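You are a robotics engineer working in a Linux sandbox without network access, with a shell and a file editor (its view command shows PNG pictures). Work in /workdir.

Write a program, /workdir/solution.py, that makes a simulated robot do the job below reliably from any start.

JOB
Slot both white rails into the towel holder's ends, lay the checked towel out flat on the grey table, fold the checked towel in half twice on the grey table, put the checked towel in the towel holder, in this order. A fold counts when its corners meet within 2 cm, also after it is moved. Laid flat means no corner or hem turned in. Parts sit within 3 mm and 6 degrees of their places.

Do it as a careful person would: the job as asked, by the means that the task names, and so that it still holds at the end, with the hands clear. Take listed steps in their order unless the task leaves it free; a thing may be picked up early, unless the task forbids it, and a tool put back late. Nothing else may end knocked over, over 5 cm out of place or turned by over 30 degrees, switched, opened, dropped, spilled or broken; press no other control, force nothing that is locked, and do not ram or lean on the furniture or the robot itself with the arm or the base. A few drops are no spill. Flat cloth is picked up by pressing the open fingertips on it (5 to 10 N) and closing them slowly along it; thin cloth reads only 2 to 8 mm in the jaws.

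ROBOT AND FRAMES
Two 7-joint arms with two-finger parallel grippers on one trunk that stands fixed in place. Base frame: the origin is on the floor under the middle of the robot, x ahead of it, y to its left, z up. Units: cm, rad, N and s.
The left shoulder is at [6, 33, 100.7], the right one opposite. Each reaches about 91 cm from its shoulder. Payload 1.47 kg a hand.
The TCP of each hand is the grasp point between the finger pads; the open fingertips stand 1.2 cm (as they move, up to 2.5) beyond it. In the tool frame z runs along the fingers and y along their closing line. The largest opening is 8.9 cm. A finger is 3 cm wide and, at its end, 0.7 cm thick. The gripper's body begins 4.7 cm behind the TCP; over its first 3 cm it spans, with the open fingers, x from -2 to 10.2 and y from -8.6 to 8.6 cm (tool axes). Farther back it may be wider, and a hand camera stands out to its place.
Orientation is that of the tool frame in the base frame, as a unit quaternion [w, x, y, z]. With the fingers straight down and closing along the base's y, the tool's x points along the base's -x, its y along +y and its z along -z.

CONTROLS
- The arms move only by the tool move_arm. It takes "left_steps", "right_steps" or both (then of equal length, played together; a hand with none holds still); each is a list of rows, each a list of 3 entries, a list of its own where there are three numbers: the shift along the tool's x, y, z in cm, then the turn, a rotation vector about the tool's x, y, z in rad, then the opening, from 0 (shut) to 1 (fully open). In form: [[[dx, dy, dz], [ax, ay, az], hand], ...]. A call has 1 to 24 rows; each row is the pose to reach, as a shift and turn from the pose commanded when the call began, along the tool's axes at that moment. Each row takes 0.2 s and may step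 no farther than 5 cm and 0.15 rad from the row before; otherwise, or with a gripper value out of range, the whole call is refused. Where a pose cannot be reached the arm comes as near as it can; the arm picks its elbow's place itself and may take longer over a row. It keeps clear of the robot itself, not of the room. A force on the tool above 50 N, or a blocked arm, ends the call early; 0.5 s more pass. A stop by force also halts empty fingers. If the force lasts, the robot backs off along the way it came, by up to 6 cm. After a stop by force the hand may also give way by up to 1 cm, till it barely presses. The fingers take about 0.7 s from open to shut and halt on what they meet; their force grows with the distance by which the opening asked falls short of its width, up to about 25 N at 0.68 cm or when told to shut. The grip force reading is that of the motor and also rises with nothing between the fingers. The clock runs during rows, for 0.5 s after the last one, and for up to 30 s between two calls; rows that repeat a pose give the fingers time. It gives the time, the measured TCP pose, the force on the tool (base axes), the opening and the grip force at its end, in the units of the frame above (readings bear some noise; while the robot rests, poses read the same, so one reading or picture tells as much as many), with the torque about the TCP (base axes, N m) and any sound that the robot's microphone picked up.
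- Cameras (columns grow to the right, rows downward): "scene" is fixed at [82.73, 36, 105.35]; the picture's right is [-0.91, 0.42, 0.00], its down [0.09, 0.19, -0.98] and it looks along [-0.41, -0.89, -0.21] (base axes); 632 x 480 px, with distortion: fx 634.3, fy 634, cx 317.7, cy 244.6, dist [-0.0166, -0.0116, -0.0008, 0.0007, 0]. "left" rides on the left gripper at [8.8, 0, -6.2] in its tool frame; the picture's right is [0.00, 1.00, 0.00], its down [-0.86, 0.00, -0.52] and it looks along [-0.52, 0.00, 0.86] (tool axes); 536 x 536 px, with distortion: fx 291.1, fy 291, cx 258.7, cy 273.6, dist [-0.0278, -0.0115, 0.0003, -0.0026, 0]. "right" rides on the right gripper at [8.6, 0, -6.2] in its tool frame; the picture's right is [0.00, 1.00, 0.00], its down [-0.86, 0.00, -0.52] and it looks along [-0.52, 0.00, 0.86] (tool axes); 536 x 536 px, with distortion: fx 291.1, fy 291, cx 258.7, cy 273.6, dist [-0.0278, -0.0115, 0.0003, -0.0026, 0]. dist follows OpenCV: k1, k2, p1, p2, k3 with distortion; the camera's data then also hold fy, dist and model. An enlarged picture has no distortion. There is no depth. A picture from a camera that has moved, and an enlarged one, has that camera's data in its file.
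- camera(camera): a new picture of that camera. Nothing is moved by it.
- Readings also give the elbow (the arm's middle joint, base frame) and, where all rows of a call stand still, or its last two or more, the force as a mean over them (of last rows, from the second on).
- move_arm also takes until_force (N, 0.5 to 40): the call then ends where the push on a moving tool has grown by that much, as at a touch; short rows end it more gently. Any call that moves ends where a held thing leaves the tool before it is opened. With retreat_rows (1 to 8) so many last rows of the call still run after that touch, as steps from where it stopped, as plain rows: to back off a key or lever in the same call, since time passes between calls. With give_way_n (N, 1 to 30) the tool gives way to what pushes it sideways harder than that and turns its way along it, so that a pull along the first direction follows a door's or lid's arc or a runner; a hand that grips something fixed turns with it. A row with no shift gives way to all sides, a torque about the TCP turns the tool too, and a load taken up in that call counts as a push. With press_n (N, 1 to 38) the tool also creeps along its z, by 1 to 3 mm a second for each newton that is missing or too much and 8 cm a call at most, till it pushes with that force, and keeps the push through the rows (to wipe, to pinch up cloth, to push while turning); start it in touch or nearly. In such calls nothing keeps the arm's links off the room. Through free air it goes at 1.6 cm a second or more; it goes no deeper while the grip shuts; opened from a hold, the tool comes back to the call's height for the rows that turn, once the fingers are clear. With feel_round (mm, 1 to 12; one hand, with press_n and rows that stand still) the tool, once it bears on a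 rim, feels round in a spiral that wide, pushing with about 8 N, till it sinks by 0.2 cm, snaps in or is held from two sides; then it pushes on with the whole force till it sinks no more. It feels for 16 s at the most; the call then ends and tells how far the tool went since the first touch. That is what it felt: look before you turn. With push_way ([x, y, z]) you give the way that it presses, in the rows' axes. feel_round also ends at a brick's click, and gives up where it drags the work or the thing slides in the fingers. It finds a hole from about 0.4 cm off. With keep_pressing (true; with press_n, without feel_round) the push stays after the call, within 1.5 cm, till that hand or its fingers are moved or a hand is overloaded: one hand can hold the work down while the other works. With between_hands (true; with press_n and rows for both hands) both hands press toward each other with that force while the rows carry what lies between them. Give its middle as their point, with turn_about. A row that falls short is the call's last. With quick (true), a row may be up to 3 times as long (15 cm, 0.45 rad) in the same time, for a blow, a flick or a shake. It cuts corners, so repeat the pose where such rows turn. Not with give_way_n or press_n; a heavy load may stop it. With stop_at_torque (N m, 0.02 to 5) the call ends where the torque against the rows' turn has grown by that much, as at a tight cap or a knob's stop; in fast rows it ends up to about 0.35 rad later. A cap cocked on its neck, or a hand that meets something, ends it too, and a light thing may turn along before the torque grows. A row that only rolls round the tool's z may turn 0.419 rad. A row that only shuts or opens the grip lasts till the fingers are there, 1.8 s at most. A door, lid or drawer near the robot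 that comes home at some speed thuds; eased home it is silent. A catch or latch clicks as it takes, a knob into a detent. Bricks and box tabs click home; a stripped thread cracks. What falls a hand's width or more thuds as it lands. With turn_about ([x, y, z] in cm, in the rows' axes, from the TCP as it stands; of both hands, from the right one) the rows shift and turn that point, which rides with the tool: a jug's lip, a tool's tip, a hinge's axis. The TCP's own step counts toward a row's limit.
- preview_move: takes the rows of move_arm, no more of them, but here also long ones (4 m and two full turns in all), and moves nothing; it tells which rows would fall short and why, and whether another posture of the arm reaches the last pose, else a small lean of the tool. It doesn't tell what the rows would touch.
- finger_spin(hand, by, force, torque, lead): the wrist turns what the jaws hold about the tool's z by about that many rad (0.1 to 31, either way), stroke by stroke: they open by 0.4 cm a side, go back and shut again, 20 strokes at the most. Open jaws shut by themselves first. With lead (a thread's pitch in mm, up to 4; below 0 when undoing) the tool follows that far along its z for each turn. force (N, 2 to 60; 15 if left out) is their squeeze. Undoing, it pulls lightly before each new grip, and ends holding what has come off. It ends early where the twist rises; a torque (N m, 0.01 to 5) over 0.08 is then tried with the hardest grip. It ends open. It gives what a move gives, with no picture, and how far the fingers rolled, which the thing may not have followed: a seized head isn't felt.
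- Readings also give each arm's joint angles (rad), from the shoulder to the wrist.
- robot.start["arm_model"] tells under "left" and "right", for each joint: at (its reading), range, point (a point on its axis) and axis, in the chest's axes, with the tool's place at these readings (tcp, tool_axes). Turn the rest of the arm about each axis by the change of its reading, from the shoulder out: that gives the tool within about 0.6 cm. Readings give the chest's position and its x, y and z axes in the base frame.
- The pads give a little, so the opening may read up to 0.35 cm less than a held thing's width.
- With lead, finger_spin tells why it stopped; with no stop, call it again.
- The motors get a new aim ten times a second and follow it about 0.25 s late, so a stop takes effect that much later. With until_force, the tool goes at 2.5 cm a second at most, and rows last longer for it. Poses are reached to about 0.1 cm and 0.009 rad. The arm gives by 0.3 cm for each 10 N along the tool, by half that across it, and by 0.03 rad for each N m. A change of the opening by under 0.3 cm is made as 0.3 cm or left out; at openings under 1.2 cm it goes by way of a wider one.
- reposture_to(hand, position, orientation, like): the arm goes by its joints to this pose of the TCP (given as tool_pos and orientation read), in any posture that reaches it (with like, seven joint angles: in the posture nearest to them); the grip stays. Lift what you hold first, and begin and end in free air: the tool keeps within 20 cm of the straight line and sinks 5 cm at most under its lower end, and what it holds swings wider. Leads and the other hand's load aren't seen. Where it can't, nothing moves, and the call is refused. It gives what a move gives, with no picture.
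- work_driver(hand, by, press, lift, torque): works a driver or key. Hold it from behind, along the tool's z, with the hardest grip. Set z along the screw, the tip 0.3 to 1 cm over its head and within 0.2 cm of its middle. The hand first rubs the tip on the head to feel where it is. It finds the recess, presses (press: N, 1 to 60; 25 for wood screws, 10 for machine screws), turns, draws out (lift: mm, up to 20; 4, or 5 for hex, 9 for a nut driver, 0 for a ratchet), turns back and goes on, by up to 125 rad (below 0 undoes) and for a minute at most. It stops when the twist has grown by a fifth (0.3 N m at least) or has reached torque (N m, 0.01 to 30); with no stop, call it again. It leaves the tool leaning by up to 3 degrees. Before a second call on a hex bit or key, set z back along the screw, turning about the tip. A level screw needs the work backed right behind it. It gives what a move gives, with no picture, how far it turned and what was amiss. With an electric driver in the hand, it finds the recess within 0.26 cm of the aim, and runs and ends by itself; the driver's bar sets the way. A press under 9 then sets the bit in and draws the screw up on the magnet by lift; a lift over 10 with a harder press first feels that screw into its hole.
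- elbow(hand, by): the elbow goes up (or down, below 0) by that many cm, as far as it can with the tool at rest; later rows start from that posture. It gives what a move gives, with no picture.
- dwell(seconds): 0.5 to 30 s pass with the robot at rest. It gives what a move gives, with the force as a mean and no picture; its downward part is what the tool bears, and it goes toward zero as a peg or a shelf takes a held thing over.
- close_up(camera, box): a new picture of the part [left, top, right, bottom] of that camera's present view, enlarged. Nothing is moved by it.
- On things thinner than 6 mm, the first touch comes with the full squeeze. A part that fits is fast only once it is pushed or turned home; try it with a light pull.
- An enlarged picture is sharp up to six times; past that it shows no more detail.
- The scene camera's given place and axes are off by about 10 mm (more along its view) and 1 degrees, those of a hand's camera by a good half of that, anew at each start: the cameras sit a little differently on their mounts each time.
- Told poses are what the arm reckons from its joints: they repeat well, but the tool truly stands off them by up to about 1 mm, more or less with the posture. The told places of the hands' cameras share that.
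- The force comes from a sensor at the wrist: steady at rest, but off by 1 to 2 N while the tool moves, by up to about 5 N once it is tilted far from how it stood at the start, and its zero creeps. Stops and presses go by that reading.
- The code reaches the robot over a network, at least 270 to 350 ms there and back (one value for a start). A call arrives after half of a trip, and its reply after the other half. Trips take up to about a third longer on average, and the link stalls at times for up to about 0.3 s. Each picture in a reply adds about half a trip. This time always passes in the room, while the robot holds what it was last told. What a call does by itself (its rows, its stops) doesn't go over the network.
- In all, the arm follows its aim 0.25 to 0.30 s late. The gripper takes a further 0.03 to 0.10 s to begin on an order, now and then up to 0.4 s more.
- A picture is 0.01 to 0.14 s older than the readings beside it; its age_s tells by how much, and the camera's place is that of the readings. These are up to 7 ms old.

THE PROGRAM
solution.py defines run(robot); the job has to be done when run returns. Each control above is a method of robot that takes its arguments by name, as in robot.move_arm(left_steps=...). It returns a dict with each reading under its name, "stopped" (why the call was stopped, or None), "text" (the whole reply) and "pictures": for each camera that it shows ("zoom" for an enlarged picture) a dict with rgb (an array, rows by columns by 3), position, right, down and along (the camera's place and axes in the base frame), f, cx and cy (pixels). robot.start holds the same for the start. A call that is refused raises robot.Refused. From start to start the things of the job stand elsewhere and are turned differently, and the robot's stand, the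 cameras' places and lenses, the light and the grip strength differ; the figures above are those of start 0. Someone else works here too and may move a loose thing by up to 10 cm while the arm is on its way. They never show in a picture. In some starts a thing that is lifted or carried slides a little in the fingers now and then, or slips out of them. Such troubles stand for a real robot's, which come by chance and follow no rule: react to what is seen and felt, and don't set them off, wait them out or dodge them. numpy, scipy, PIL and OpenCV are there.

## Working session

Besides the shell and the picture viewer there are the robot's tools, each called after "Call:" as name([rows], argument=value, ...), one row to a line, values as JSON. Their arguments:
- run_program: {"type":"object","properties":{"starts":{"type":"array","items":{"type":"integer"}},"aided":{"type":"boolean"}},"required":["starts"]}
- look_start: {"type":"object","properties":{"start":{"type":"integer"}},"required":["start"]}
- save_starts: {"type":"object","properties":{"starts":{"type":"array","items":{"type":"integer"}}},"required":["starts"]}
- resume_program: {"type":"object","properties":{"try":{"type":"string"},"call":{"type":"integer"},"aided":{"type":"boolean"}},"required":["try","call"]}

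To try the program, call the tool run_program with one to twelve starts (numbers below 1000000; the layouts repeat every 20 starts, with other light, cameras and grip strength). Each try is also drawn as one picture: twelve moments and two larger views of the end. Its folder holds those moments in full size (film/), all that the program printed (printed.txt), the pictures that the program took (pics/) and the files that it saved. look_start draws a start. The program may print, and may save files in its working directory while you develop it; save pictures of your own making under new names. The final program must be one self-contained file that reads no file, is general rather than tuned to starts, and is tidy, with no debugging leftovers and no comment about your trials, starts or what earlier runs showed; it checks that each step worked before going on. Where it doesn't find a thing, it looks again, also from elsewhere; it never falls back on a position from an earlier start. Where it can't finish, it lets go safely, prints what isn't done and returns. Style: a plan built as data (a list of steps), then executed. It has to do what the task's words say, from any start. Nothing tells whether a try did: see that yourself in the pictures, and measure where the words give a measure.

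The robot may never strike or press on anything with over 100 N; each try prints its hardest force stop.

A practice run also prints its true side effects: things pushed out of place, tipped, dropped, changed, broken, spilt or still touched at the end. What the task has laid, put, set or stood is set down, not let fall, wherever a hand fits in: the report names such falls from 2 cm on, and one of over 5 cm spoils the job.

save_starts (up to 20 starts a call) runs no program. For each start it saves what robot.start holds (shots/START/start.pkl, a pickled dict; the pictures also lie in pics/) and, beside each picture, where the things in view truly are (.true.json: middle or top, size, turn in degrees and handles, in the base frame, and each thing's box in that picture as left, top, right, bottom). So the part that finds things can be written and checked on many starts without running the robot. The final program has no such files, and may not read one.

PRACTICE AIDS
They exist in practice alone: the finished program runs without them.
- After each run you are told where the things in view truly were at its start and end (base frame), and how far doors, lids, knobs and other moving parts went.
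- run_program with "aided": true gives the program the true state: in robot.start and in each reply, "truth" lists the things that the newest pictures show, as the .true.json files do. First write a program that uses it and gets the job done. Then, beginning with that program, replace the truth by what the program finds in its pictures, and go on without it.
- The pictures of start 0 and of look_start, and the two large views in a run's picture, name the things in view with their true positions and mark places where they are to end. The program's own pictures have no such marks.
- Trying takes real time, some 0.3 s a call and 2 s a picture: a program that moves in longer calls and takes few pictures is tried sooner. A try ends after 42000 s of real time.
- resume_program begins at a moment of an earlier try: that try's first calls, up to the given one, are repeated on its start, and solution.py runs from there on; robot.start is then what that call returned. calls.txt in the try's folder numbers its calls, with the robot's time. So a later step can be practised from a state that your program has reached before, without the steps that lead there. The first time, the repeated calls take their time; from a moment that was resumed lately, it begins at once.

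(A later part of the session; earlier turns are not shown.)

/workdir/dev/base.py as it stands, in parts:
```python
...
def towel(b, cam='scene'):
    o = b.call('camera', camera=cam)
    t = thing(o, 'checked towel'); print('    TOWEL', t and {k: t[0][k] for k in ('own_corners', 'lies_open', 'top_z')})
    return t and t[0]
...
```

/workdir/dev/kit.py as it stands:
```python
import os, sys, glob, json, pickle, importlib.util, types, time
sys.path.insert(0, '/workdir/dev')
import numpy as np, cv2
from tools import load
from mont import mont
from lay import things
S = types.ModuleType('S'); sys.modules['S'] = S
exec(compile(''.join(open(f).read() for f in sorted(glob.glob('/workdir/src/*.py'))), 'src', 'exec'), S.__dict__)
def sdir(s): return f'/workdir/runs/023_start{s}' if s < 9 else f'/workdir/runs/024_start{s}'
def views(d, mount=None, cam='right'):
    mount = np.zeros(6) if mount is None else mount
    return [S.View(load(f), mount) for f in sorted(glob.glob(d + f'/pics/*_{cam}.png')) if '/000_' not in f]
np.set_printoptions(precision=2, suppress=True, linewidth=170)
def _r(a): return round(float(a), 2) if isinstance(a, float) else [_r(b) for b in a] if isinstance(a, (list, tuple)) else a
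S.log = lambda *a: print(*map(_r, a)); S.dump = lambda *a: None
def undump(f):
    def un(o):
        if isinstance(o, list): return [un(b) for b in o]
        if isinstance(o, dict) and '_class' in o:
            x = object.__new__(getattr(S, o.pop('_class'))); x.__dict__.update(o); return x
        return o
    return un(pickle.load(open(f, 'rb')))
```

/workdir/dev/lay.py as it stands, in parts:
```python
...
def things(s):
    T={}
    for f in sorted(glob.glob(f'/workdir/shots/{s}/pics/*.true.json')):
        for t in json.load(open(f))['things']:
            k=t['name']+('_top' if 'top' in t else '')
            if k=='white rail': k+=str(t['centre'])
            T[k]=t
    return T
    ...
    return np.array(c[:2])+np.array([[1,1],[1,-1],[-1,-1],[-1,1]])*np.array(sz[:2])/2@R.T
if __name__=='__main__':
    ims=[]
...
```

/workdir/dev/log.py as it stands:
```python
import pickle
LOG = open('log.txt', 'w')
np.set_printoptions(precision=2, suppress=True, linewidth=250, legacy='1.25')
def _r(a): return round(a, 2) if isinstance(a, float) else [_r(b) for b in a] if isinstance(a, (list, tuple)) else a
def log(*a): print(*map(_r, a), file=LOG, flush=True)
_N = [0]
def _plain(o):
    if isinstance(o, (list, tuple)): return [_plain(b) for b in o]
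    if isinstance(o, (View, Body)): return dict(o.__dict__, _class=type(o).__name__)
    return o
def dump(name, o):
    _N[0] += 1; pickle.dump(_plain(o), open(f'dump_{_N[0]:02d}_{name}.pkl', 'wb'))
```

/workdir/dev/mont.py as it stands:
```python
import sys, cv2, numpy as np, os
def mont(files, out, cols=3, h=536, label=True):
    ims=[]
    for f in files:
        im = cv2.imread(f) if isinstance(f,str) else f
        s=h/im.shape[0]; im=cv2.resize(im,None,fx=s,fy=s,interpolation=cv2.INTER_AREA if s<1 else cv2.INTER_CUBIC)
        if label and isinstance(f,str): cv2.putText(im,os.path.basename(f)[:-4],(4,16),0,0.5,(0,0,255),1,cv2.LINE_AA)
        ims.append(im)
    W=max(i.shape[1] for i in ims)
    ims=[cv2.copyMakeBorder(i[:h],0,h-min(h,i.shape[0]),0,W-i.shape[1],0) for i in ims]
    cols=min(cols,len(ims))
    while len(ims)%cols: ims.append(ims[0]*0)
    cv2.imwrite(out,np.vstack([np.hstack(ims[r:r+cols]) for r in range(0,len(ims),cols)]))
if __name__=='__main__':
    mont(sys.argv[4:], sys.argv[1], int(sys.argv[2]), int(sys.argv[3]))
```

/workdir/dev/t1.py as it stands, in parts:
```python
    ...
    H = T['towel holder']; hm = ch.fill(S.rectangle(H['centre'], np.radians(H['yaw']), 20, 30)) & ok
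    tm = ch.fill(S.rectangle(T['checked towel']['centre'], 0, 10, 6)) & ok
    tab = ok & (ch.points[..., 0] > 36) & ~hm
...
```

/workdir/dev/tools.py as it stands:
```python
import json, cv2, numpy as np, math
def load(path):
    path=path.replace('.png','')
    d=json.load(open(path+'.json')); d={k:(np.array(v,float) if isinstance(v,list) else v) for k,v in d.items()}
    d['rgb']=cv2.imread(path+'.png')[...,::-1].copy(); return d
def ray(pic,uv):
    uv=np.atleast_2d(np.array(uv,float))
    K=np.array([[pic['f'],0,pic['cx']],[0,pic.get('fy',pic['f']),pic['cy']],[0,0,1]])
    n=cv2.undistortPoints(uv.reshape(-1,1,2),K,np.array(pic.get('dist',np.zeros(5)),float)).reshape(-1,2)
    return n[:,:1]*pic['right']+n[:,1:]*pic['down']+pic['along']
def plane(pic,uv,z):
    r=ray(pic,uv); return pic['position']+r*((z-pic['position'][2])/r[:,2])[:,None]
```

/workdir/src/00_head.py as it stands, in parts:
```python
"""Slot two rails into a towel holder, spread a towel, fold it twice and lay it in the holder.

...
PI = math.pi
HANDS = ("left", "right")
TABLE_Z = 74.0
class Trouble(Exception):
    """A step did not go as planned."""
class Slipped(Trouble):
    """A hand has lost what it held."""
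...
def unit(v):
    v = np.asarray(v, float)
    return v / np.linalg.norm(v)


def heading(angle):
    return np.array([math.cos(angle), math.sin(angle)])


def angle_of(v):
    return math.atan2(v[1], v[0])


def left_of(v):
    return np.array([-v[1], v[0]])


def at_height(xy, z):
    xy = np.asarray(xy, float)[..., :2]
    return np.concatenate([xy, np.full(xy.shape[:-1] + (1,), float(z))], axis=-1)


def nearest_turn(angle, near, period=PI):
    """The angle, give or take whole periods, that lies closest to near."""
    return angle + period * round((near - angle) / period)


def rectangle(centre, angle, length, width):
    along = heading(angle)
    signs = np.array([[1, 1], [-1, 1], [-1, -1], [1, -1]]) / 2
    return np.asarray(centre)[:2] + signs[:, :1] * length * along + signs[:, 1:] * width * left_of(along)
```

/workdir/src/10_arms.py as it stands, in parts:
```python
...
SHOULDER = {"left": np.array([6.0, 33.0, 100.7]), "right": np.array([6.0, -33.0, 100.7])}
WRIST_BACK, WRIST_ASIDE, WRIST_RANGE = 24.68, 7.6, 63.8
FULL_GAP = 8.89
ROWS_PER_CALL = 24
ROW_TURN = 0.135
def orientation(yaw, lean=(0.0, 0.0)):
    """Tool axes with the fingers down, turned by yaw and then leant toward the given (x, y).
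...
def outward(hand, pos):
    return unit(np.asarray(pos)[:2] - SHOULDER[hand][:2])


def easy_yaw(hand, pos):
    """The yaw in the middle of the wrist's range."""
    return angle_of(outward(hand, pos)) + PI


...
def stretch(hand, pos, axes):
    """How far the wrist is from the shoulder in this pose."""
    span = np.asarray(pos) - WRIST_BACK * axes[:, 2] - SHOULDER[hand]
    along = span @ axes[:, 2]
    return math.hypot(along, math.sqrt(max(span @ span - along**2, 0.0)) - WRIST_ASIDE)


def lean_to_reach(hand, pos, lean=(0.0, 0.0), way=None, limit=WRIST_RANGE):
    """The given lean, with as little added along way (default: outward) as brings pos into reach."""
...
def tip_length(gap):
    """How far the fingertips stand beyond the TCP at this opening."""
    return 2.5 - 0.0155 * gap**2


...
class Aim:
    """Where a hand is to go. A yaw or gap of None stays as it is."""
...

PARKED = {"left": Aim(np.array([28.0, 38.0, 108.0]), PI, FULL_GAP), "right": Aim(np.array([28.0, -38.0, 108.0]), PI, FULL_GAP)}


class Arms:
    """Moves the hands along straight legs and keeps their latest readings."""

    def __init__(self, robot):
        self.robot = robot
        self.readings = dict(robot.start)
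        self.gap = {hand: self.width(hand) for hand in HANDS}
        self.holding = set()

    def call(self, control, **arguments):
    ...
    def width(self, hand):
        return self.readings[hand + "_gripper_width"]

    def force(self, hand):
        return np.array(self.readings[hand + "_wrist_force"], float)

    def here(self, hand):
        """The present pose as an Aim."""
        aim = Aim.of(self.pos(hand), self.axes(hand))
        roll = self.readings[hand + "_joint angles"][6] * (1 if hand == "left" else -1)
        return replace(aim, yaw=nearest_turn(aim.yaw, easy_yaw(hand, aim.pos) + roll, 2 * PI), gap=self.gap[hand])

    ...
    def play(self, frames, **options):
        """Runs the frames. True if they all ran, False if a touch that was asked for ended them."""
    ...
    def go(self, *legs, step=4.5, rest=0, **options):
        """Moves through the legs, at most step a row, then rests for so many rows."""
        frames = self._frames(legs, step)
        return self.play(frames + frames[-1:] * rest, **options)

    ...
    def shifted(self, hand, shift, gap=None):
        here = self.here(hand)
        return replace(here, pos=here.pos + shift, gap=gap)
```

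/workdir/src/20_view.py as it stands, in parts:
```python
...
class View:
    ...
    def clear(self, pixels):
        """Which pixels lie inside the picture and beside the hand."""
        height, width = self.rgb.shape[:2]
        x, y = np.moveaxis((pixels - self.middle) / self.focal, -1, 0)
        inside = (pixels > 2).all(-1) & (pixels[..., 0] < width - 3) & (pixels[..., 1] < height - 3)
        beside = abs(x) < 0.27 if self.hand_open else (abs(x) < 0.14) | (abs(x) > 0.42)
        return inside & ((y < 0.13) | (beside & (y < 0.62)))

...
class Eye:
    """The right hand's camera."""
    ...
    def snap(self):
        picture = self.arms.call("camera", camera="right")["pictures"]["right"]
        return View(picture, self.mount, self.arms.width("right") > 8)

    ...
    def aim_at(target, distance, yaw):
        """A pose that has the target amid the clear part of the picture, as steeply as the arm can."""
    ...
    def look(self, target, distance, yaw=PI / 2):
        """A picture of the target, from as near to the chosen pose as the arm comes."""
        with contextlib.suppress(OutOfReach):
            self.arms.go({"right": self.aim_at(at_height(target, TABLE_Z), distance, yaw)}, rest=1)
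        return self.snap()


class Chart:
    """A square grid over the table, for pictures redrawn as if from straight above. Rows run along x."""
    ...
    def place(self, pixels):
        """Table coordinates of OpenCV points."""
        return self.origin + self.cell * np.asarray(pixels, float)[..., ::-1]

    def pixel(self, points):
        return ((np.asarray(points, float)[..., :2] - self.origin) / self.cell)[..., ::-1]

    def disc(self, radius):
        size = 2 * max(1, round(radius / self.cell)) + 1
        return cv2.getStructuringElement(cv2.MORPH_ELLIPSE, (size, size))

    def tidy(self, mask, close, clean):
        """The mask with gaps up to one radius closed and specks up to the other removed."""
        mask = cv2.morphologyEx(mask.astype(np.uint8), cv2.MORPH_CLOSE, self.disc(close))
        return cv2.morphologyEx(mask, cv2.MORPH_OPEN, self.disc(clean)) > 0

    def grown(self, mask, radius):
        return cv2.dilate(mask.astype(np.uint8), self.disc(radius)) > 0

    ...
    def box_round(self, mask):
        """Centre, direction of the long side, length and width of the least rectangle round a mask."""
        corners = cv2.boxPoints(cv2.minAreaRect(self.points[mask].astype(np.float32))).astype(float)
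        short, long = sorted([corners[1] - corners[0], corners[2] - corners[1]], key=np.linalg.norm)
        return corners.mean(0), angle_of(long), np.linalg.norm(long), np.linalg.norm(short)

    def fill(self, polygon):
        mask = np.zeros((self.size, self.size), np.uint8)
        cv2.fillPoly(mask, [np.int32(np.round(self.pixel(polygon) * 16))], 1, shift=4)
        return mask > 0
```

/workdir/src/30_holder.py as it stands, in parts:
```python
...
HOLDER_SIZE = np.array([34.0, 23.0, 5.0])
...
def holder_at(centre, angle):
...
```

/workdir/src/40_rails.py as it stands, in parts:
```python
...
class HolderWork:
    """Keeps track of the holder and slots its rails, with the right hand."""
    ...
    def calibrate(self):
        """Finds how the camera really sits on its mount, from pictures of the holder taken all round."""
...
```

View /workdir/tmp/m.png

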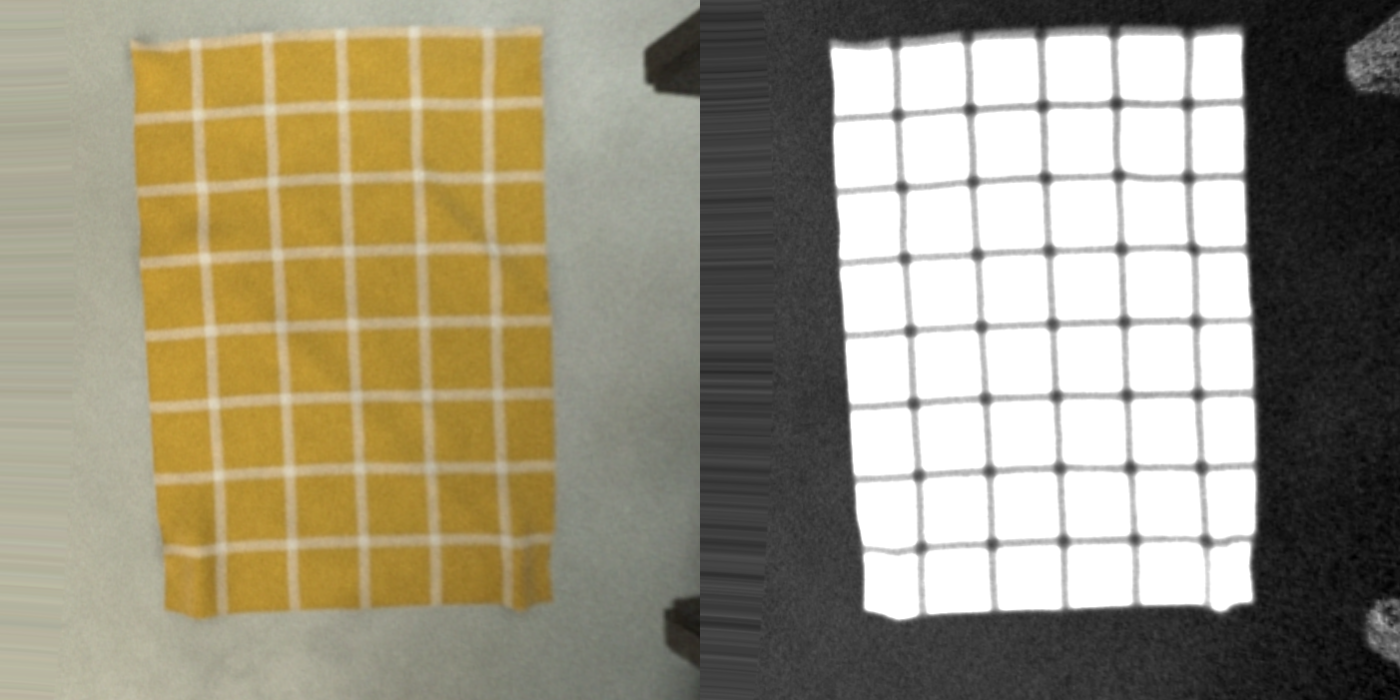

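```bash
cd /workdir; cat > src/50_cloth.py <<'E'
# ---------------------------------------------------------------- seeing the towel and the free table

TOWEL_LENGTH, TOWEL_WIDTH = 46.5, 33.2
CLOTH_Z = TABLE_Z + 0.2
OUTLINE_STEP = 0.15


def is_yellow(tones):
    return (tones[..., 1] > 0.38) & (tones[..., 1] > 1.9 * tones[..., 0])


def fit_line(points):
    """A point on the line through the points, its direction from the first to the last, and their scatter."""
    middle = points.mean(0)
    _, spread, ways = np.linalg.svd(points - middle, full_matrices=False)
    return middle, ways[0] * math.copysign(1.0, ways[0] @ (points[-1] - points[0])), spread[1] / math.sqrt(len(points))


def crossing(one, other):
    """Where two lines, each a point and a direction, meet."""
    return one[0] + one[1] * ((other[0] - one[0]) @ left_of(other[1])) / (one[1] @ left_of(other[1]) + 1e-9)


@dataclass
class Corner:
    """A pointed place of the towel's outline. Below a flaw of about 1 it is a true corner that lies flat."""
    tip: np.ndarray
    edges: np.ndarray
    flaw: float

    @property
    def inward(self):
        return unit(self.edges.sum(0))


class Cloth:
    """The towel as one picture shows it, taken to lie at height z."""

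    def __init__(self, view, near, z=CLOTH_Z):
        self.chart = chart = Chart(near, 42, 0.14)
        self.tones, seen = chart.draw(view, z)
        self.yellow = is_yellow(self.tones) & seen
        warmth = ndimage.gaussian_filter(self.tones[..., 0] + self.tones[..., 1], 0.7)
        striped = (warmth > 0.13) & (self.tones[..., 0] < 0.18) & chart.grown(self.yellow, 1.2) & seen
        mask = (striped | self.yellow) & (warmth > cv2.dilate(warmth, chart.disc(0.3)) / 2)
        patches = chart.patches(chart.tidy(mask, 0.55, 0.15), 25)
        if not patches:
            raise Trouble("the towel is not in sight")
        self.mask = ndimage.binary_fill_holes(patches[0])
        self.area = self.mask.sum() * chart.cell**2
        self.centre = chart.points[self.mask].mean(0)
        self.unseen = chart.grown(~seen, 0.8)
        self.whole = not (self.mask & self.unseen).any()
        self.outline = self._trace()

    def _trace(self):
        """Evenly spaced points round the towel, anticlockwise."""
        contour = max(cv2.findContours(self.mask.astype(np.uint8), cv2.RETR_EXTERNAL, cv2.CHAIN_APPROX_NONE)[0], key=len)
        points = ndimage.gaussian_filter1d(self.chart.place(contour[:, 0]), 1.2, axis=0, mode="wrap")
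        if cv2.contourArea(points.astype(np.float32), oriented=True) < 0:
            points = points[::-1]
        run = np.concatenate([[0], np.cumsum(np.linalg.norm(np.diff(points, axis=0), axis=1))])
        return np.stack([np.interp(np.arange(0, run[-1], OUTLINE_STEP), run, column) for column in points.T], axis=1)

    def at(self, layer, points):
        column, row = np.moveaxis(np.clip(self.chart.pixel(points).round().astype(int), 0, self.chart.size - 1), -1, 0)
        return layer[row, column]

    def corners(self):
        """The pointed places of the outline, the most corner-like first."""
        span = round(2.5 / OUTLINE_STEP)
        before, after = self.outline - np.roll(self.outline, span, 0), np.roll(self.outline, -span, 0) - self.outline
        turns = np.arctan2(before[:, 0] * after[:, 1] - before[:, 1] * after[:, 0], (before * after).sum(1))
        peaks = np.flatnonzero((turns > 0.7) & (turns == ndimage.maximum_filter1d(turns, 2 * span, mode="wrap")))
        return sorted((self._corner(k) for k in peaks if not self.at(self.unseen, self.outline[k])),
                      key=lambda corner: corner.flaw)

    def _corner(self, index):
        """A true corner is square and sharp, and holds one plain, evenly lit check with a stripe on each side."""
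        steps = np.arange(round(0.7 / OUTLINE_STEP), round(5.5 / OUTLINE_STEP))
        lines = [fit_line(self.outline.take(index + side * steps, axis=0, mode="wrap")) for side in (1, -1)]
        edges, tip = np.array([line[1] for line in lines]), self.outline[index]
        bluntness = np.linalg.norm(crossing(*lines) - tip)
        if bluntness < 1.2:
            tip = crossing(*lines)
        grid = tip + np.moveaxis(np.meshgrid(*[np.arange(1.2, 6.7, 0.2)] * 2, indexing="ij"), 0, -1) @ edges
        yellow, light = self.at(self.yellow, grid), self.at(self.tones[..., 2], grid)
        flaws = [abs(edges[0] @ edges[1]) / 0.4, max(line[2] for line in lines) / 0.3, bluntness / 1.5,
                 (1 - yellow[:12, :12].mean()) / 0.2, light[:12, :12].std() / 0.15,
                 yellow[12:, :12].mean(1).min(), yellow[:12, 12:].mean(0).min()]
        return Corner(tip, edges, float(np.linalg.norm(flaws)))

    def tip_toward(self, way, among=None):
        """The end of the towel that reaches farthest this way, as a corner."""
        points = self.outline if among is None else self.outline[among]
        tip = points[np.argmax(points @ way)]
        around = self.chart.points[self.mask]
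        inward = angle_of(around[np.linalg.norm(around - tip, axis=1) < 6].mean(0) - tip)
        return Corner(tip, np.array([heading(inward + PI / 4), heading(inward - PI / 4)]), 2.0)

    def hems(self):
        """The short hems that lie straight and open, each as its two corners, anticlockwise."""
        found = []
        for one, other in itertools.permutations([corner for corner in self.corners() if corner.flaw < 2.2], 2):
            along, length = unit(other.tip - one.tip), np.linalg.norm(other.tip - one.tip)
            line = np.linspace(one.tip, other.tip, 30)[3:-3]
            if (-3.5 < length - TOWEL_WIDTH < 1.5 and min(one.edges[0] @ along, -other.edges[1] @ along) > 0.85 and
                    self.at(self.mask, line + 2.5 * left_of(along)).all() and
                    not self.at(self.mask, line - 2.0 * left_of(along)).any()):
                found.append((one, other))
        return sorted(found, key=lambda pair: pair[0].flaw + pair[1].flaw)

    def quadrangle(self):
        """The corners of the four-sided figure that fits the outline, anticlockwise from the start of a long side.

        Also gives how far the outline strays from that figure.
        """
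        corners = rectangle(*self.chart.box_round(self.mask))
        for _ in range(3):
            lines = []
            for start, end in zip(corners, np.roll(corners, -1, 0)):
                along = (self.outline - start) @ unit(end - start)
                aside = abs((self.outline - start) @ left_of(unit(end - start)))
                near = (along > 1.5) & (along < np.linalg.norm(end - start) - 1.5) & (aside < 4)
                if near.sum() < 10:
                    return corners, math.inf
                lines.append(fit_line(self.outline[near]))
            corners = np.array([crossing(lines[k - 1], lines[k]) for k in range(4)])
        border = np.concatenate([np.linspace(start, end, 40) for start, end in zip(corners, np.roll(corners, -1, 0))])
        gaps = np.linalg.norm(border[:, None] - self.outline, axis=2)
        return corners, max(gaps.min(1).max(), gaps.min(0).max() - 0.3)


class Table:
    """Where the table top is free, as far as it has been seen."""

    def __init__(self, views, near, holder):
        self.chart = chart = Chart(near, 52, 0.5)
        seen_at_all, taken = np.zeros((2, chart.size, chart.size), bool)
        edges = []
        for view in views:
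            tones, seen = chart.draw(view)
            towel = chart.grown(chart.tidy(is_yellow(tones) & seen, 1.0, 0.5), 2.0)
            taken |= seen & ~towel & (np.linalg.norm(tones[..., :2], axis=-1) > 0.17)
            seen_at_all |= seen
            edges.append(self._near_edge(tones, seen, near))
        self.edge = max(edges)
        taken = chart.tidy(taken, 1.0, 1.0) | ~seen_at_all
        box = chart.fill(rectangle(holder.centre, holder.angle, *HOLDER_SIZE[:2]))
        brink = chart.points[..., 0] < self.edge
        self._to_anything = self._distances(taken | box | brink)
        self._to_tall = self._distances(taken & seen_at_all & ~chart.grown(box, 6) & ~chart.grown(brink, 2))

    def _near_edge(self, tones, seen, near):
        """The x of the table's edge: the last long, sharp step between the robot and the given place."""
        steps = np.linalg.norm(tones[3:] - tones[:-3], axis=-1)
        steps = ndimage.maximum_filter1d(steps, 3, axis=0)
        usable = seen[3:] & seen[:-3] & (abs(self.chart.points[3:, :, 1] - near[1]) < 22)
        marked = [x for x, row, use in zip(self.chart.points[1:, 0, 0], steps, usable)
                  if x < near[0] and use.sum() > 40 and np.percentile(row[use], 20) > 0.15]
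        if not marked:
            raise Trouble("the table's edge is not in sight")
        return marked[-1] - 0.5

    def _distances(self, taken):
        return self.chart.cell * (ndimage.distance_transform_edt(~taken) - ndimage.distance_transform_edt(taken))

    def room(self, points, for_hand=False):
        """How far the points are from anything on the table and from its edge, or from what a low hand would strike."""
        column, row = np.moveaxis(np.clip(self.chart.pixel(points).round().astype(int), 0, self.chart.size - 1), -1, 0)
        return (self._to_tall if for_hand else self._to_anything)[row, column]


E
cat > dev/t11.py <<'E'
from kit import *
def draw(c,half=18,sc=1):
    ch=c.chart; t=c.tones; g=np.exp(t[...,2])*170; im=np.stack([g/np.exp(t[...,1]),g,g*np.exp(t[...,0])],-1).clip(0,255).astype(np.uint8).copy()
    P=lambda p:tuple(np.int32(ch.pixel(p)).tolist())
    cv2.polylines(im,[np.int32(ch.pixel(c.outline))],True,(255,0,0),1)
    for k in c.corners():
        col=(0,0,255) if k.flaw<1.2 else (255,0,255) if k.flaw<2.2 else (60,60,60)
        for e in k.edges: cv2.line(im,P(k.tip),P(k.tip+3*e),col,1)
        cv2.putText(im,'%.1f'%k.flaw,P(k.tip-2*k.inward),0,.45,col,1)
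    for a,b in c.hems(): cv2.line(im,P(a.tip),P(b.tip),(0,255,0),1)
    x,y=P(c.centre); h=int(half/ch.cell); im=cv2.copyMakeBorder(im,h,h,h,h,0)
    return im[y:y+2*h,x:x+2*h].copy()
if __name__=='__main__':
  ims=[];tb=[]
  for s in list(range(12))+list(range(13,20)):
    v=views(sdir(s))[-1]; T=things(s); t=time.time(); c=S.Cloth(v,(50,-10)); ks=c.corners()
    true=np.array(T['checked towel']['own_corners'][2][:2])
    H=T['towel holder']; tab=S.Table([v],c.centre,S.holder_at(H['centre'],np.radians(H['yaw']+90)))
    print(s,[round(k.flaw,1) for k in ks[:3]],ks[0].tip-true,'edge',tab.edge-(T['grey table_top']['top'][0]-39),round(time.time()-t,1))
    ims.append(draw(c))
    im=np.stack([np.clip(tab._to_anything*25,0,255),np.clip(tab._to_anything*25,0,255),np.clip(tab._to_tall*25,0,255)],-1).astype(np.uint8); tb.append(im)
  mont(ims[:5]+tb,'/workdir/tmp/m.png',8,230)
E
python3 dev/t11.py
```

```text
0 [0.7, 1.2, 1.5] [-0.62  0.51] edge -0.41802964749251004 0.1
1 [0.8, 1.7, 1.9] [ 0.42 -0.47] edge 0.296872109876702 0.1
2 [0.8, 1.6, 1.8] [-0.83  0.18] edge -1.945745350109405 0.1
3 [0.8, 1.7, 1.9] [-0.19  0.15] edge -1.6068429907802226 0.1
4 [0.8, 1.3, 1.9] [-0.71  0.47] edge -0.716352605281898 0.1
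5 [0.8, 1.3, 1.7] [-0.05  0.21] edge -1.007117647058962 0.1
6 [0.7, 1.4, 1.6] [0.72 0.43] edge -0.6837755845537146 0.1
7 [0.7, 1.3, 1.6] [0.31 0.96] edge -1.2609246664930538 0.2
8 [0.7, 1.5, 2.0] [ 0.18 -0.36] edge -0.6152802675586102 0.1
9 [0.8, 1.4, 1.9] [0.08 0.84] edge -0.12427165354316116 0.1
10 [0.9, 1.5, 1.7] [0.46 0.82] edge -4.82475153809763 0.1
11 [0.8, 1.5, 1.7] [ 0.74 -0.  ] edge -0.40443806343902367 0.1
13 [0.8, 1.8, 1.8] [ 0.25 -0.17] edge -0.5910044717348839 0.1
14 [0.7, 1.5, 1.9] [-0.73  0.04] edge -1.7647828447340643 0.1
15 [0.8, 1.4, 1.8] [0.7  0.21] edge 0.012363787031489437 0.1
16 [0.8, 1.7, 1.8] [-0.41 -0.79] edge -1.867774718069704 0.1
17 [0.6, 1.4, 1.6] [0.62 0.23] edge -0.7335883570334474 0.1
18 [0.7, 1.5, 1.7] [ 0.15 -0.28] edge -0.4020998632011086 0.1
19 [0.7, 1.6, 1.6] [ 1.22 -0.31] edge 0.01446117430497651 0.1
```

View /workdir/tmp/m.png

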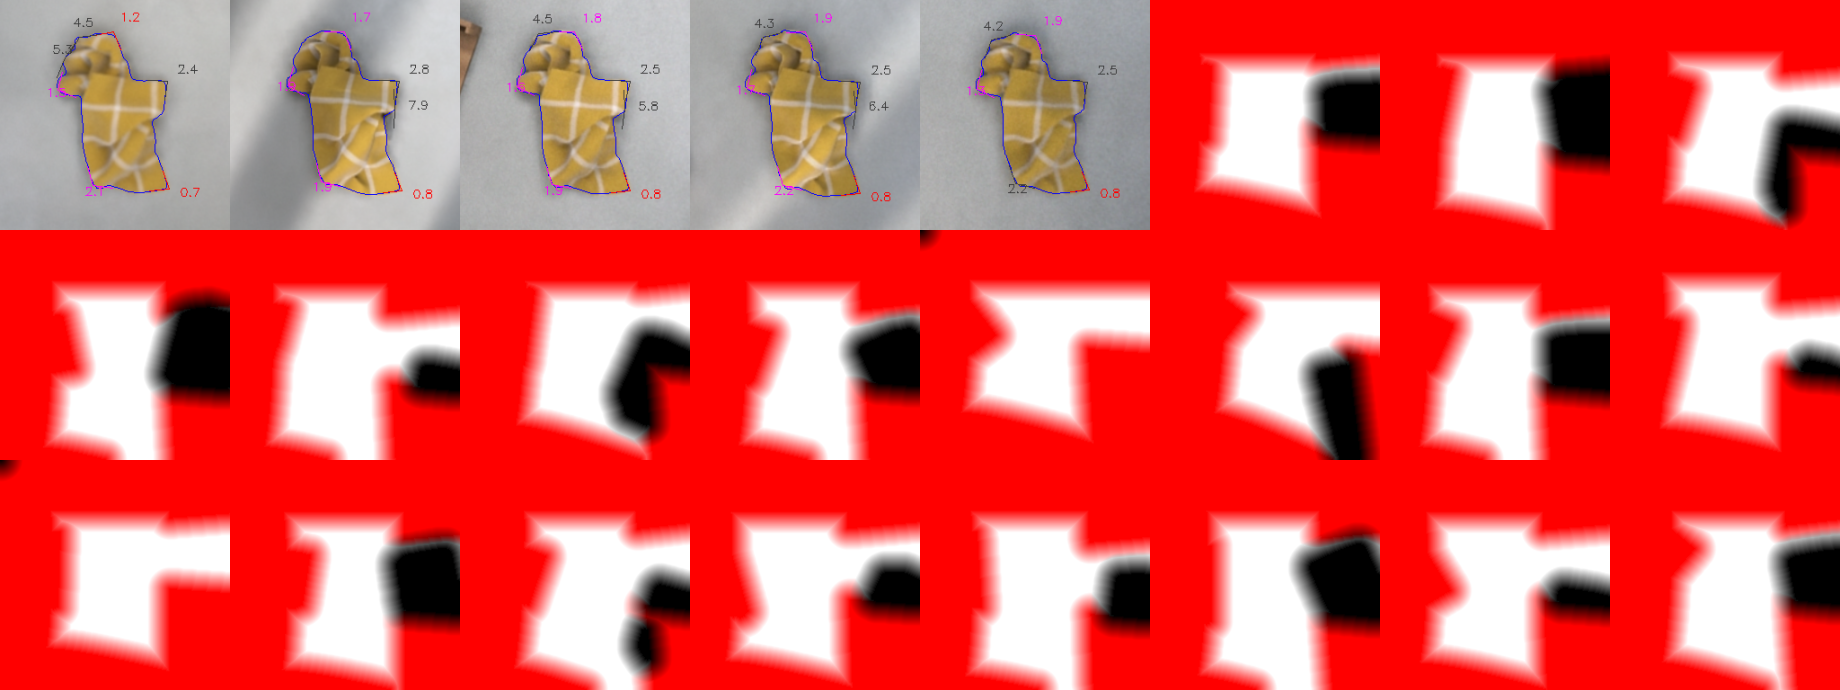

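```bash
cd /workdir; python3 - <<'E'
p='src/50_cloth.py'; s=open(p).read()
s=s.replace("edges.append(self._near_edge(tones, seen, near))","edges += self._edges(tones, seen & ~towel, near)")
s=s.replace("        self.edge = max(edges)\n",'''        if not edges:
            raise Trouble("the table's edge is not in sight")
        self.edge = max(edges)
''')
a=s.index("    def _near_edge"); b=s.index("    def _distances")
s=s[:a]+'''    def _edges(self, tones, seen, near):
        """The x of every long, sharp step between the robot and the given place; the last is the table's edge."""
        steps = np.linalg.norm(tones[3:] - tones[:-3], axis=-1)
        steps = ndimage.maximum_filter1d(steps, 3, axis=0)
        usable = seen[3:] & seen[:-3] & (abs(self.chart.points[3:, :, 1] - near[1]) < 22)
        return [x for x, row, use in zip(self.chart.points[:, 0, 0], steps, usable)
                if x < near[0] - 10 and use.sum() > 50 and np.percentile(row[use], 35) > 0.12]

'''+s[b:]
s=s.rstrip()+'''

    def find_spot(self, angles, cloth_reach, hand_reach, grips):
        """The roomiest place within easy reach for a piece of work.

        Each reach tells how far the cloth or a low hand extends behind, ahead, to the right and to the left of
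        the spot; grips are the points, ahead and to the left, that the left and the right hand must come to.
        """
        centres, best = self.chart.points[::2, ::2].reshape(-1, 1, 2), (math.inf, None)
        centres = centres[self.room(centres[:, 0]) > 8]
        for angle in angles:
            spot = Spot(np.zeros(2), angle)
            cloth_room = self.room(centres + spot.border(*cloth_reach)).min(1)
            hand_room = self.room(centres + spot.border(*hand_reach), for_hand=True).min(1)
            cost = np.maximum(7 - cloth_room, 0)**2 + 2 * np.maximum(3 - hand_room, 0)**2
            cost += 25 * (angle - np.median(angles))**2
            for hand, grip in zip(HANDS, grips):
                span = np.linalg.norm(centres[:, 0] + spot.at(*grip) - SHOULDER[hand][:2], axis=1)
                cost += np.maximum(span - 62, 0)**2 / 30 + np.maximum(50 - span, 0)**2 / 30
            if cost.min() < best[0]:
                best = cost.min(), Spot(centres[cost.argmin(), 0], angle), cloth_room[cost.argmin()], hand_room[cost.argmin()]
        log("spot", best[1].centre, math.degrees(best[1].angle), float(best[2]), float(best[3]))
        return best[1]


'''
s=s.replace('''class Table:''','''@dataclass
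class Spot:
    """A place on the table with a direction that counts as ahead."""
    centre: np.ndarray
    angle: float

    def at(self, ahead, left=0.0):
        return self.centre + ahead * heading(self.angle) + left * left_of(heading(self.angle))

    def moved(self, ahead, left=0.0):
        return Spot(self.at(ahead, left), self.angle)

    def border(self, behind, ahead, right, left):
        corners = [self.at(-behind, -right), self.at(ahead, -right), self.at(ahead, left), self.at(-behind, left)]
        return np.concatenate([np.linspace(corners[k - 1], corners[k], 24) for k in range(4)])


class Table:''')
open(p,'w').write(s)

p='src/10_arms.py'; s=open(p).read()
a=s.index("PARKED = "); b=s.index("class Arms")
s=s[:a]+'''def fingertips_at(hand, point, yaw, gap=None, lean=(0.0, 0.0)):
    """The pose that has the fingertips over this point, with their lowest edge at its height.

    Near the table the hand leans for reach across its closing line, so that both fingers stay level.
    """
    pos, length = np.asarray(point, float) + [0, 0, 2.5], tip_length(gap or 0.0)
    low = point[2] < TABLE_Z + 10 and abs(heading(yaw) @ outward(hand, pos)) > 0.5
    for _ in range(3):
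        full_lean = lean_to_reach(hand, pos, lean, heading(yaw) if low else None)
        axes = orientation(yaw, full_lean)
        pos = point - length * axes[:, 2] + [0, 0, FINGER_WIDTH / 2 * abs(axes[2, 0])]
    return Aim(pos, yaw, gap, full_lean)


PARKED = {"left": Aim(np.array([28.0, 38.0, 108.0]), PI, FULL_GAP),
          "right": Aim(np.array([30.0, -55.0, 108.0]), PI, FULL_GAP)}


'''+s[b:]
s=s.replace("FULL_GAP = 8.89\n","FULL_GAP, FINGER_WIDTH = 8.89, 3.0\n")
s=s.rstrip()+'''

    def fingertips(self, hand):
        return self.pos(hand) + tip_length(self.width(hand)) * self.axes(hand)[:, 2]


'''
open(p,'w').write(s)
E
cat > src/60_towel.py <<'E'
# ---------------------------------------------------------------- spreading the towel

SIDE = {"left": 1, "right": -1}
PRESS = 7.0
CORNER_GAP = 4.2
HOVER_Z = TABLE_Z + 9
HANGING_Z = TABLE_Z + 56
HEM_INSET, SIDE_INSET = 1.4, 3.0


class TowelHands:
    """The ways in which the hands take cloth up and let it go."""

    def __init__(self, arms):
        self.arms = arms

    @staticmethod
    def pair(spot, half, z, turn, gap=0.0, lean=0.0):
        """Both hands side by side across a spot, their fingertips at height z and leant so far ahead."""
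        return {hand: fingertips_at(hand, at_height(spot.at(0, SIDE[hand] * half), z), spot.angle + turn, gap,
                                    lean * heading(spot.angle)) for hand in HANDS}

    def work_jaws(self, gaps, shifts, **options):
        """Takes the jaws through these openings; each hand's shift is shared out over the way from open to shut."""
        start = {hand: (self.arms.pos(hand), self.arms.axes(hand)) for hand in shifts}
        self.arms.play([{hand: (pos + at_height(shifts[hand], 0) * (gap - gaps[0]) / (gaps[-1] - gaps[0]), axes, gap)
                         for hand, (pos, axes) in start.items()} for gap in gaps], **options)

    def pinch(self, places, gap, rows=6, shifts=None):
        """Presses the open fingertips on the cloth and closes them along it. places maps hands to a point and a yaw."""
        arms = self.arms

        def over(z):
            return {hand: fingertips_at(hand, at_height(point, z), yaw, gap) for hand, (point, yaw) in places.items()}

        arms.go(over(HOVER_Z), rest=1)
        arms.go(over(TABLE_Z + 0.4), step=0.5, until_force=12)
        if any(arms.fingertips(hand)[2] > TABLE_Z + 3.5 for hand in places):
            raise Trouble("the fingers met something above the towel")
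        self.work_jaws([gap, *np.linspace(gap, 1.4, rows + 1), 0.0], shifts or dict.fromkeys(places, (0, 0)), press_n=PRESS)
        log("pinch", [(hand, arms.fingertips(hand), arms.width(hand), arms.force(hand)[2], arms.here(hand).lean) for hand in places])
        arms.holding |= {hand for hand in places if arms.width(hand) > 0.07}
        if not arms.holding >= set(places):
            raise Trouble("a pinch caught no cloth")

    def move(self, *legs, **options):
        """Moves with cloth in the jaws, and makes sure that it is still there."""
        whole_way = self.arms.go(*legs, **options)
        log("  moved", self.arms.readings["t"], [(hand, self.arms.fingertips(hand), self.arms.width(hand)) for hand in sorted(self.arms.holding)])
        if any(self.arms.width(hand) < 0.07 for hand in self.arms.holding):
            raise Slipped("the towel has left the jaws")
        return whole_way

    def release(self, hands, gap=CORNER_GAP, shifts=None, **options):
        self.arms.holding -= set(hands)
        self.work_jaws([0.0, *np.linspace(1.5, gap, 4), gap], shifts or dict.fromkeys(hands, (0, 0)), **options)
        self.raise_hands(hands)

    def raise_hands(self, hands, z=HOVER_Z + 6):
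        arms = self.arms
        arms.go({hand: arms.shifted(hand, np.array([0, 0, max(0.0, z - arms.fingertips(hand)[2])])) for hand in hands})

    def span(self):
        return np.linalg.norm(self.arms.fingertips("left") - self.arms.fingertips("right"))


class Spreader(TowelHands):
    """Finds the towel, opens it out and lays it flat."""

    def __init__(self, arms, eye):
        super().__init__(arms)
        self.eye = eye
        self.table = self.lane = self.where = self.flat = None

    def survey(self, holder):
        """Finds the towel and the free part of the table, and chooses the lane in which it is to lie."""
        middle = np.array([52.0, holder.centre[1] + 40])
        views = [self.eye.look(middle + [0, aside], 55) for aside in (-10, 14)]
        self.table = Table(views, middle, holder)
        self.lane = self.table.find_spot(np.radians(np.arange(-24, 25, 4)), (24, 24, 17, 17), (9, 33, 21, 21),
                                         ((22, 12), (22, -12)))
        self.where = self.lane.centre

    def observe(self, distance=46):
        """The whole towel as seen from above; it is looked for all round where it was last."""
        self.arms.go({"left": PARKED["left"]})
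        others = [self.lane.at(-10, 25), self.lane.at(-10, -25), self.lane.at(20), self.lane.at(-20)]
        for _ in range(7):
            try:
                view = self.eye.look(self.where, distance)
                cloth = Cloth(view, self.where)
                dump("cloth", (view, self.where))
            except Trouble:
                if not others:
                    raise
                self.where, distance = others.pop(0), 55
                continue
            self.where = cloth.centre
            if cloth.whole:
                log("cloth", cloth.centre, cloth.area, [round(c.flaw, 1) for c in cloth.corners()[:4]], len(cloth.hems()))
                return cloth
            distance = min(distance + 5, 58)
        raise Trouble("the towel could not be brought into view")

    def glance(self, point):
        """The towel near a point, seen from the right while the left hand holds it."""
        self.arms.go({"right": fingertips_at("right", at_height(point + [0, -2], TABLE_Z + 22), PI / 2, FULL_GAP)}, rest=1)
        view = self.eye.snap()
        dump("cloth", (view, point))
        return Cloth(view, point)

    def corner_grips(self, hand, corner):
        """The ways to pinch a corner, each a cost, a point and a yaw."""
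        ways = [(0.0, corner.tip + 2.8 * corner.inward, left_of(corner.inward))]
        if corner.flaw < 1.5:
            ways += [(0.0, corner.tip + SIDE_INSET * along + HEM_INSET * across, along)
                     for along, across in (corner.edges, corner.edges[::-1])]
        for (cost, point, line), half_turns in itertools.product(ways, (0, 1)):
            yaw = nearest_turn(angle_of(line) - PI / 2 + half_turns * PI, easy_yaw(hand, point), 2 * PI)
            aim = fingertips_at(hand, at_height(point, TABLE_Z), yaw, CORNER_GAP)
            tight = 1 - self.table.room(Spot(point, yaw).border(10.5, 4, 7.5, 7.5), for_hand=True).min()
            far = stretch(hand, aim.pos, orientation(yaw, aim.lean)) - WRIST_RANGE
            yield (cost + 0.15 * (yaw - easy_yaw(hand, point))**2 + 1.5 * np.linalg.norm(aim.lean)**2 + max(tight, 0) +
                   max(far, 0) + max(2 - self.table.room(point), 0)), point, yaw

    def pinch_corner(self, hand, corners):
        _, point, yaw = min(((2 * corner.flaw + cost, point, yaw) for corner in corners
                             for cost, point, yaw in self.corner_grips(hand, corner)), key=lambda way: way[0])
        self.pinch({hand: (point, yaw)}, CORNER_GAP)

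    def tips(self, hand, point, z):
        return {hand: fingertips_at(hand, at_height(point, z), self.lane.angle + PI, 0.0)}

    def hang_by_corner(self):
        """Hangs the towel from a corner, and trails it down so that the opposite corner lies on the table."""
        cloth = self.observe()
        self.arms.go({"right": PARKED["right"]})
        self.pinch_corner("left", cloth.corners() or [cloth.tip_toward(-outward("left", cloth.centre))])
        start = self.lane.moved(-10, -7)
        self.move({"left": self.arms.shifted("left", np.array([0, 0, 12]))},
                  self.tips("left", start.centre, HANGING_Z), step=3, rest=3)
        self.move(self.tips("left", start.at(2, 29), HANGING_Z - 30), step=2.5)
        self.where = start.centre

    def stretch_diagonal(self):
        """Takes the opposite corner too, and stretches the towel so that the other two corners hang apart."""
        lane = self.lane
        tip = self.glance(self.where).tip_toward(-left_of(heading(lane.angle)))
        log("tip", tip.tip, self.where)
        self.pinch_corner("right", [tip])
        spot = lane.moved(0)
        self.move({"right": self.arms.shifted("right", np.array([0, 0, 8]))},
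                  self.pair(spot, 19, TABLE_Z + 32, PI), step=3)
        self.move(self.pair(spot, 25.5, TABLE_Z + 32, PI), step=0.5, until_force=4)
        half = self.span() / 2 - 0.4
        log("diagonal", self.span(), self.arms.force("left"), self.arms.force("right"))
        self.move(self.pair(spot.moved(7), half, TABLE_Z + 31, PI), step=2, rest=3)
        self.move(self.pair(spot.moved(5), half, TABLE_Z + 27, PI), self.pair(spot.moved(-13), half, TABLE_Z + 10, PI), step=2)
        self.move(self.tips("right", spot.at(-15, -11), TABLE_Z + 2), step=2.5)
        self.release(["right"])
        self.where = spot.at(4, half - 18)

    def lay_roughly(self):
        """Takes the corner next to the left hand's, and lays the towel down so that its other end lies open."""
        arms, lane = self.arms, self.lane
        cloth = self.glance(self.where)
        corners = [corner for corner in cloth.corners() if np.linalg.norm(corner.tip - self.where) < 9]
        log("next corner", [(c.tip, c.flaw) for c in cloth.corners()[:3]], self.where)
        if not corners:
            raise Trouble("no corner lies beside the held one")
        self.pinch_corner("right", corners)
        self.move({"right": arms.shifted("right", np.array([0, 0, 10]))}, self.pair(lane.moved(-5), 12, TABLE_Z + 22, PI),
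                  self.pair(lane.moved(-5), 11.5, TABLE_Z + 48, PI), step=3)
        self.move(self.pair(lane.moved(-5), 14.5, TABLE_Z + 48, PI), step=0.5, until_force=4)
        log("hem", self.span())
        self.lay_back(self.span() / 2 - 0.5)

    def lay_back(self, half):
        """Lays the hanging towel down toward the robot; what does not fit in the lane is doubled back."""
        lane = self.lane
        start = min(20.0, 66 - lane.centre[0])
        run = min(start + 19, 42)
        self.move(self.pair(lane.moved(start + 2), half, TABLE_Z + 48, PI), step=2.5, rest=3)
        self.move(self.pair(lane.moved(start), half, TABLE_Z + 43, PI),
                  self.pair(lane.moved(start - run), half, TABLE_Z + 44 - run, PI),
                  self.pair(lane.moved(start + 42 - 2 * run), half, TABLE_Z + 2, PI), step=2.5)
        self.release(HANDS)
        self.where = lane.moved(start - run / 2).centre

    def relay(self, hem):
        """Lifts the towel by a short hem and lays it down in the direction in which that hem points."""
        arms, lane = self.arms, self.lane
        first, second = hem
        spot = Spot((first.tip + second.tip) / 2, angle_of(second.tip - first.tip) - PI / 2)
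        away = math.cos(spot.angle) > 0
        half = np.linalg.norm(second.tip - first.tip) / 2 - SIDE_INSET
        spot = Spot(spot.at(-HEM_INSET), nearest_turn(spot.angle, 0))
        inward = {hand: -SIDE[hand] * CORNER_GAP / 2 * left_of(heading(spot.angle)) for hand in HANDS}
        arms.go(self.pair(spot, half + 3, HOVER_Z + 12, PI, CORNER_GAP))
        self.pinch({hand: (spot.at(0, SIDE[hand] * half), spot.angle + PI) for hand in HANDS}, CORNER_GAP, shifts=inward)
        half = self.span() / 2
        self.move(self.pair(spot.moved(-3), half, TABLE_Z + 12, PI), self.pair(lane.moved(-12), half, TABLE_Z + 48, PI), step=3)
        if not away:
            return self.lay_back(half)
        start = lane.moved(-TOWEL_LENGTH / 2)
        self.move(self.pair(start.moved(-2), half, TABLE_Z + 47.5, PI), step=2, rest=3)
        self.move(self.pair(start, half, TABLE_Z + 43, PI), self.pair(start.moved(40), half, TABLE_Z + 2.5, PI), step=2.5)
        self.move(self.pair(start.moved(45), half, TABLE_Z + 0.6, PI), step=1.2)
        self.release(HANDS, shifts={hand: SIDE[hand] * CORNER_GAP / 2 * left_of(heading(lane.angle)) for hand in HANDS})
        self.where = lane.centre

    def is_flat(self, cloth):
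        corners, stray = cloth.quadrangle()
        sides = np.linalg.norm(corners - np.roll(corners, -1, 0), axis=1)
        log("flat?", sides, stray, cloth.area / (TOWEL_LENGTH * TOWEL_WIDTH), corners)
        return stray < 1.1 and (abs(sides - [TOWEL_LENGTH, TOWEL_WIDTH] * 2) < [1.3, 2.2] * 2).all()

    def lay_flat(self):
        """Lays the towel again, by its far hem if that lies open, till it is flat."""
        for _ in range(4):
            cloth = self.observe()
            truth()
            if self.is_flat(cloth):
                self.flat = cloth.quadrangle()[0]
                return
            hems = [hem for hem in cloth.hems() if abs(unit(hem[1].tip - hem[0].tip)[1]) > 0.7]
            if not hems:
                raise Trouble("no hem of the towel lies open")
            self.relay(max(hems, key=lambda hem: hem[1].tip[1] - hem[0].tip[1]))
        raise Trouble("the towel does not come to lie flat")

    def put_down(self):
        """Lays down in the lane whatever the hands still hold, and lifts them clear."""
        arms = self.arms
        arms.holding = {hand for hand in HANDS if arms.gap[hand] == 0 and arms.width(hand) > 0.07}
        empty = [hand for hand in HANDS if hand not in arms.holding]
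        if empty:
            self.release(empty)
            arms.go({hand: PARKED[hand] for hand in empty})
        hands, arms.holding = sorted(arms.holding), set()
        if hands:
            half = min(self.span() / 2, 12) if len(hands) == 2 else 0
            height = max(HOVER_Z, *(arms.fingertips(hand)[2] for hand in hands))
            run = min((height - TABLE_Z) / 2, 16)
            for ahead, z in ((run - 6, height), (-run - 2, TABLE_Z + 2.5)):
                aims = self.pair(self.lane.moved(ahead), half, z, PI)
                arms.go({hand: aims[hand] for hand in hands}, step=2.5)
            self.release(hands)
            self.where = self.lane.centre


E
sed -i 's/grep -v -E .^\\s\*(log|dump)\\(./grep -v -E '"'"'^\\s*(log|dump|truth)\\('"'"'/' dev/build.sh; cat dev/build.sh
cat >> dev/log.py <<'E'
_ARMS = []
def truth(cam='right'):
    r = _ARMS[0].call('camera', camera=cam) if cam == 'scene' else _ARMS[0].readings
    t = [t for t in r.get('truth', []) if t['name'] == 'checked towel']
    if t:
        C = np.array(t[0]['own_corners'])
        log('   TRUTH', C.tolist(), t[0]['lies_open'], t[0]['top_z'], 'pairs', np.array([np.linalg.norm(C[i] - C[j]) for i, j in ((0, 3), (1, 2), (0, 1), (3, 2), (0, 2), (1, 3))]))
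        return C
E
cat > dev/u1.py <<'E'
def run(robot):
    arms = Arms(robot); _ARMS.append(arms); eye = Eye(arms); work = HolderWork(arms, eye); sp = Spreader(arms, eye)
    arms.go({'left': PARKED['left'], 'right': eye.aim_at([50, -48, 74], 55, PI / 2)})
    work.calibrate(); sp.survey(work.holder)
    pickle.dump((eye.mount, work.holder.centre, work.holder.angle), open('cal.pkl', 'wb'))
    for k in range(2):
        try:
            sp.hang_by_corner(); truth('scene'); sp.stretch_diagonal(); truth('scene'); sp.lay_roughly(); sp.lay_flat()
            log('FLAT', arms.readings['t']); break
        except Trouble as t:
            log('TROUBLE', repr(t), arms.readings['t'])
            sp.put_down()
E
bash dev/build.sh dev/u1.py; python3 dev/t11.py | awk '{print $(NF-1)}' | cut -c1-5 | tr '\n' ' '
```

```text
#!/bin/bash
# build.sh [dev files appended] | final
cd /workdir
if [ "$1" == final ]; then cat src/*.py | grep -v -E '^\s*(log|dump|truth)\(' > solution.py; else cat src/*.py dev/log.py $@ > solution.py; fi
python3 -c "import ast;ast.parse(open('solution.py').read())"; date
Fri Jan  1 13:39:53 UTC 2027
-0.41 0.296 -1.44 -1.60 -0.71 -1.00 -0.68 -0.76 -0.61 -0.12 -0.82 -0.40 -0.59 -1.76 0.012 -1.86 -0.73 -0.40 0.014 
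```

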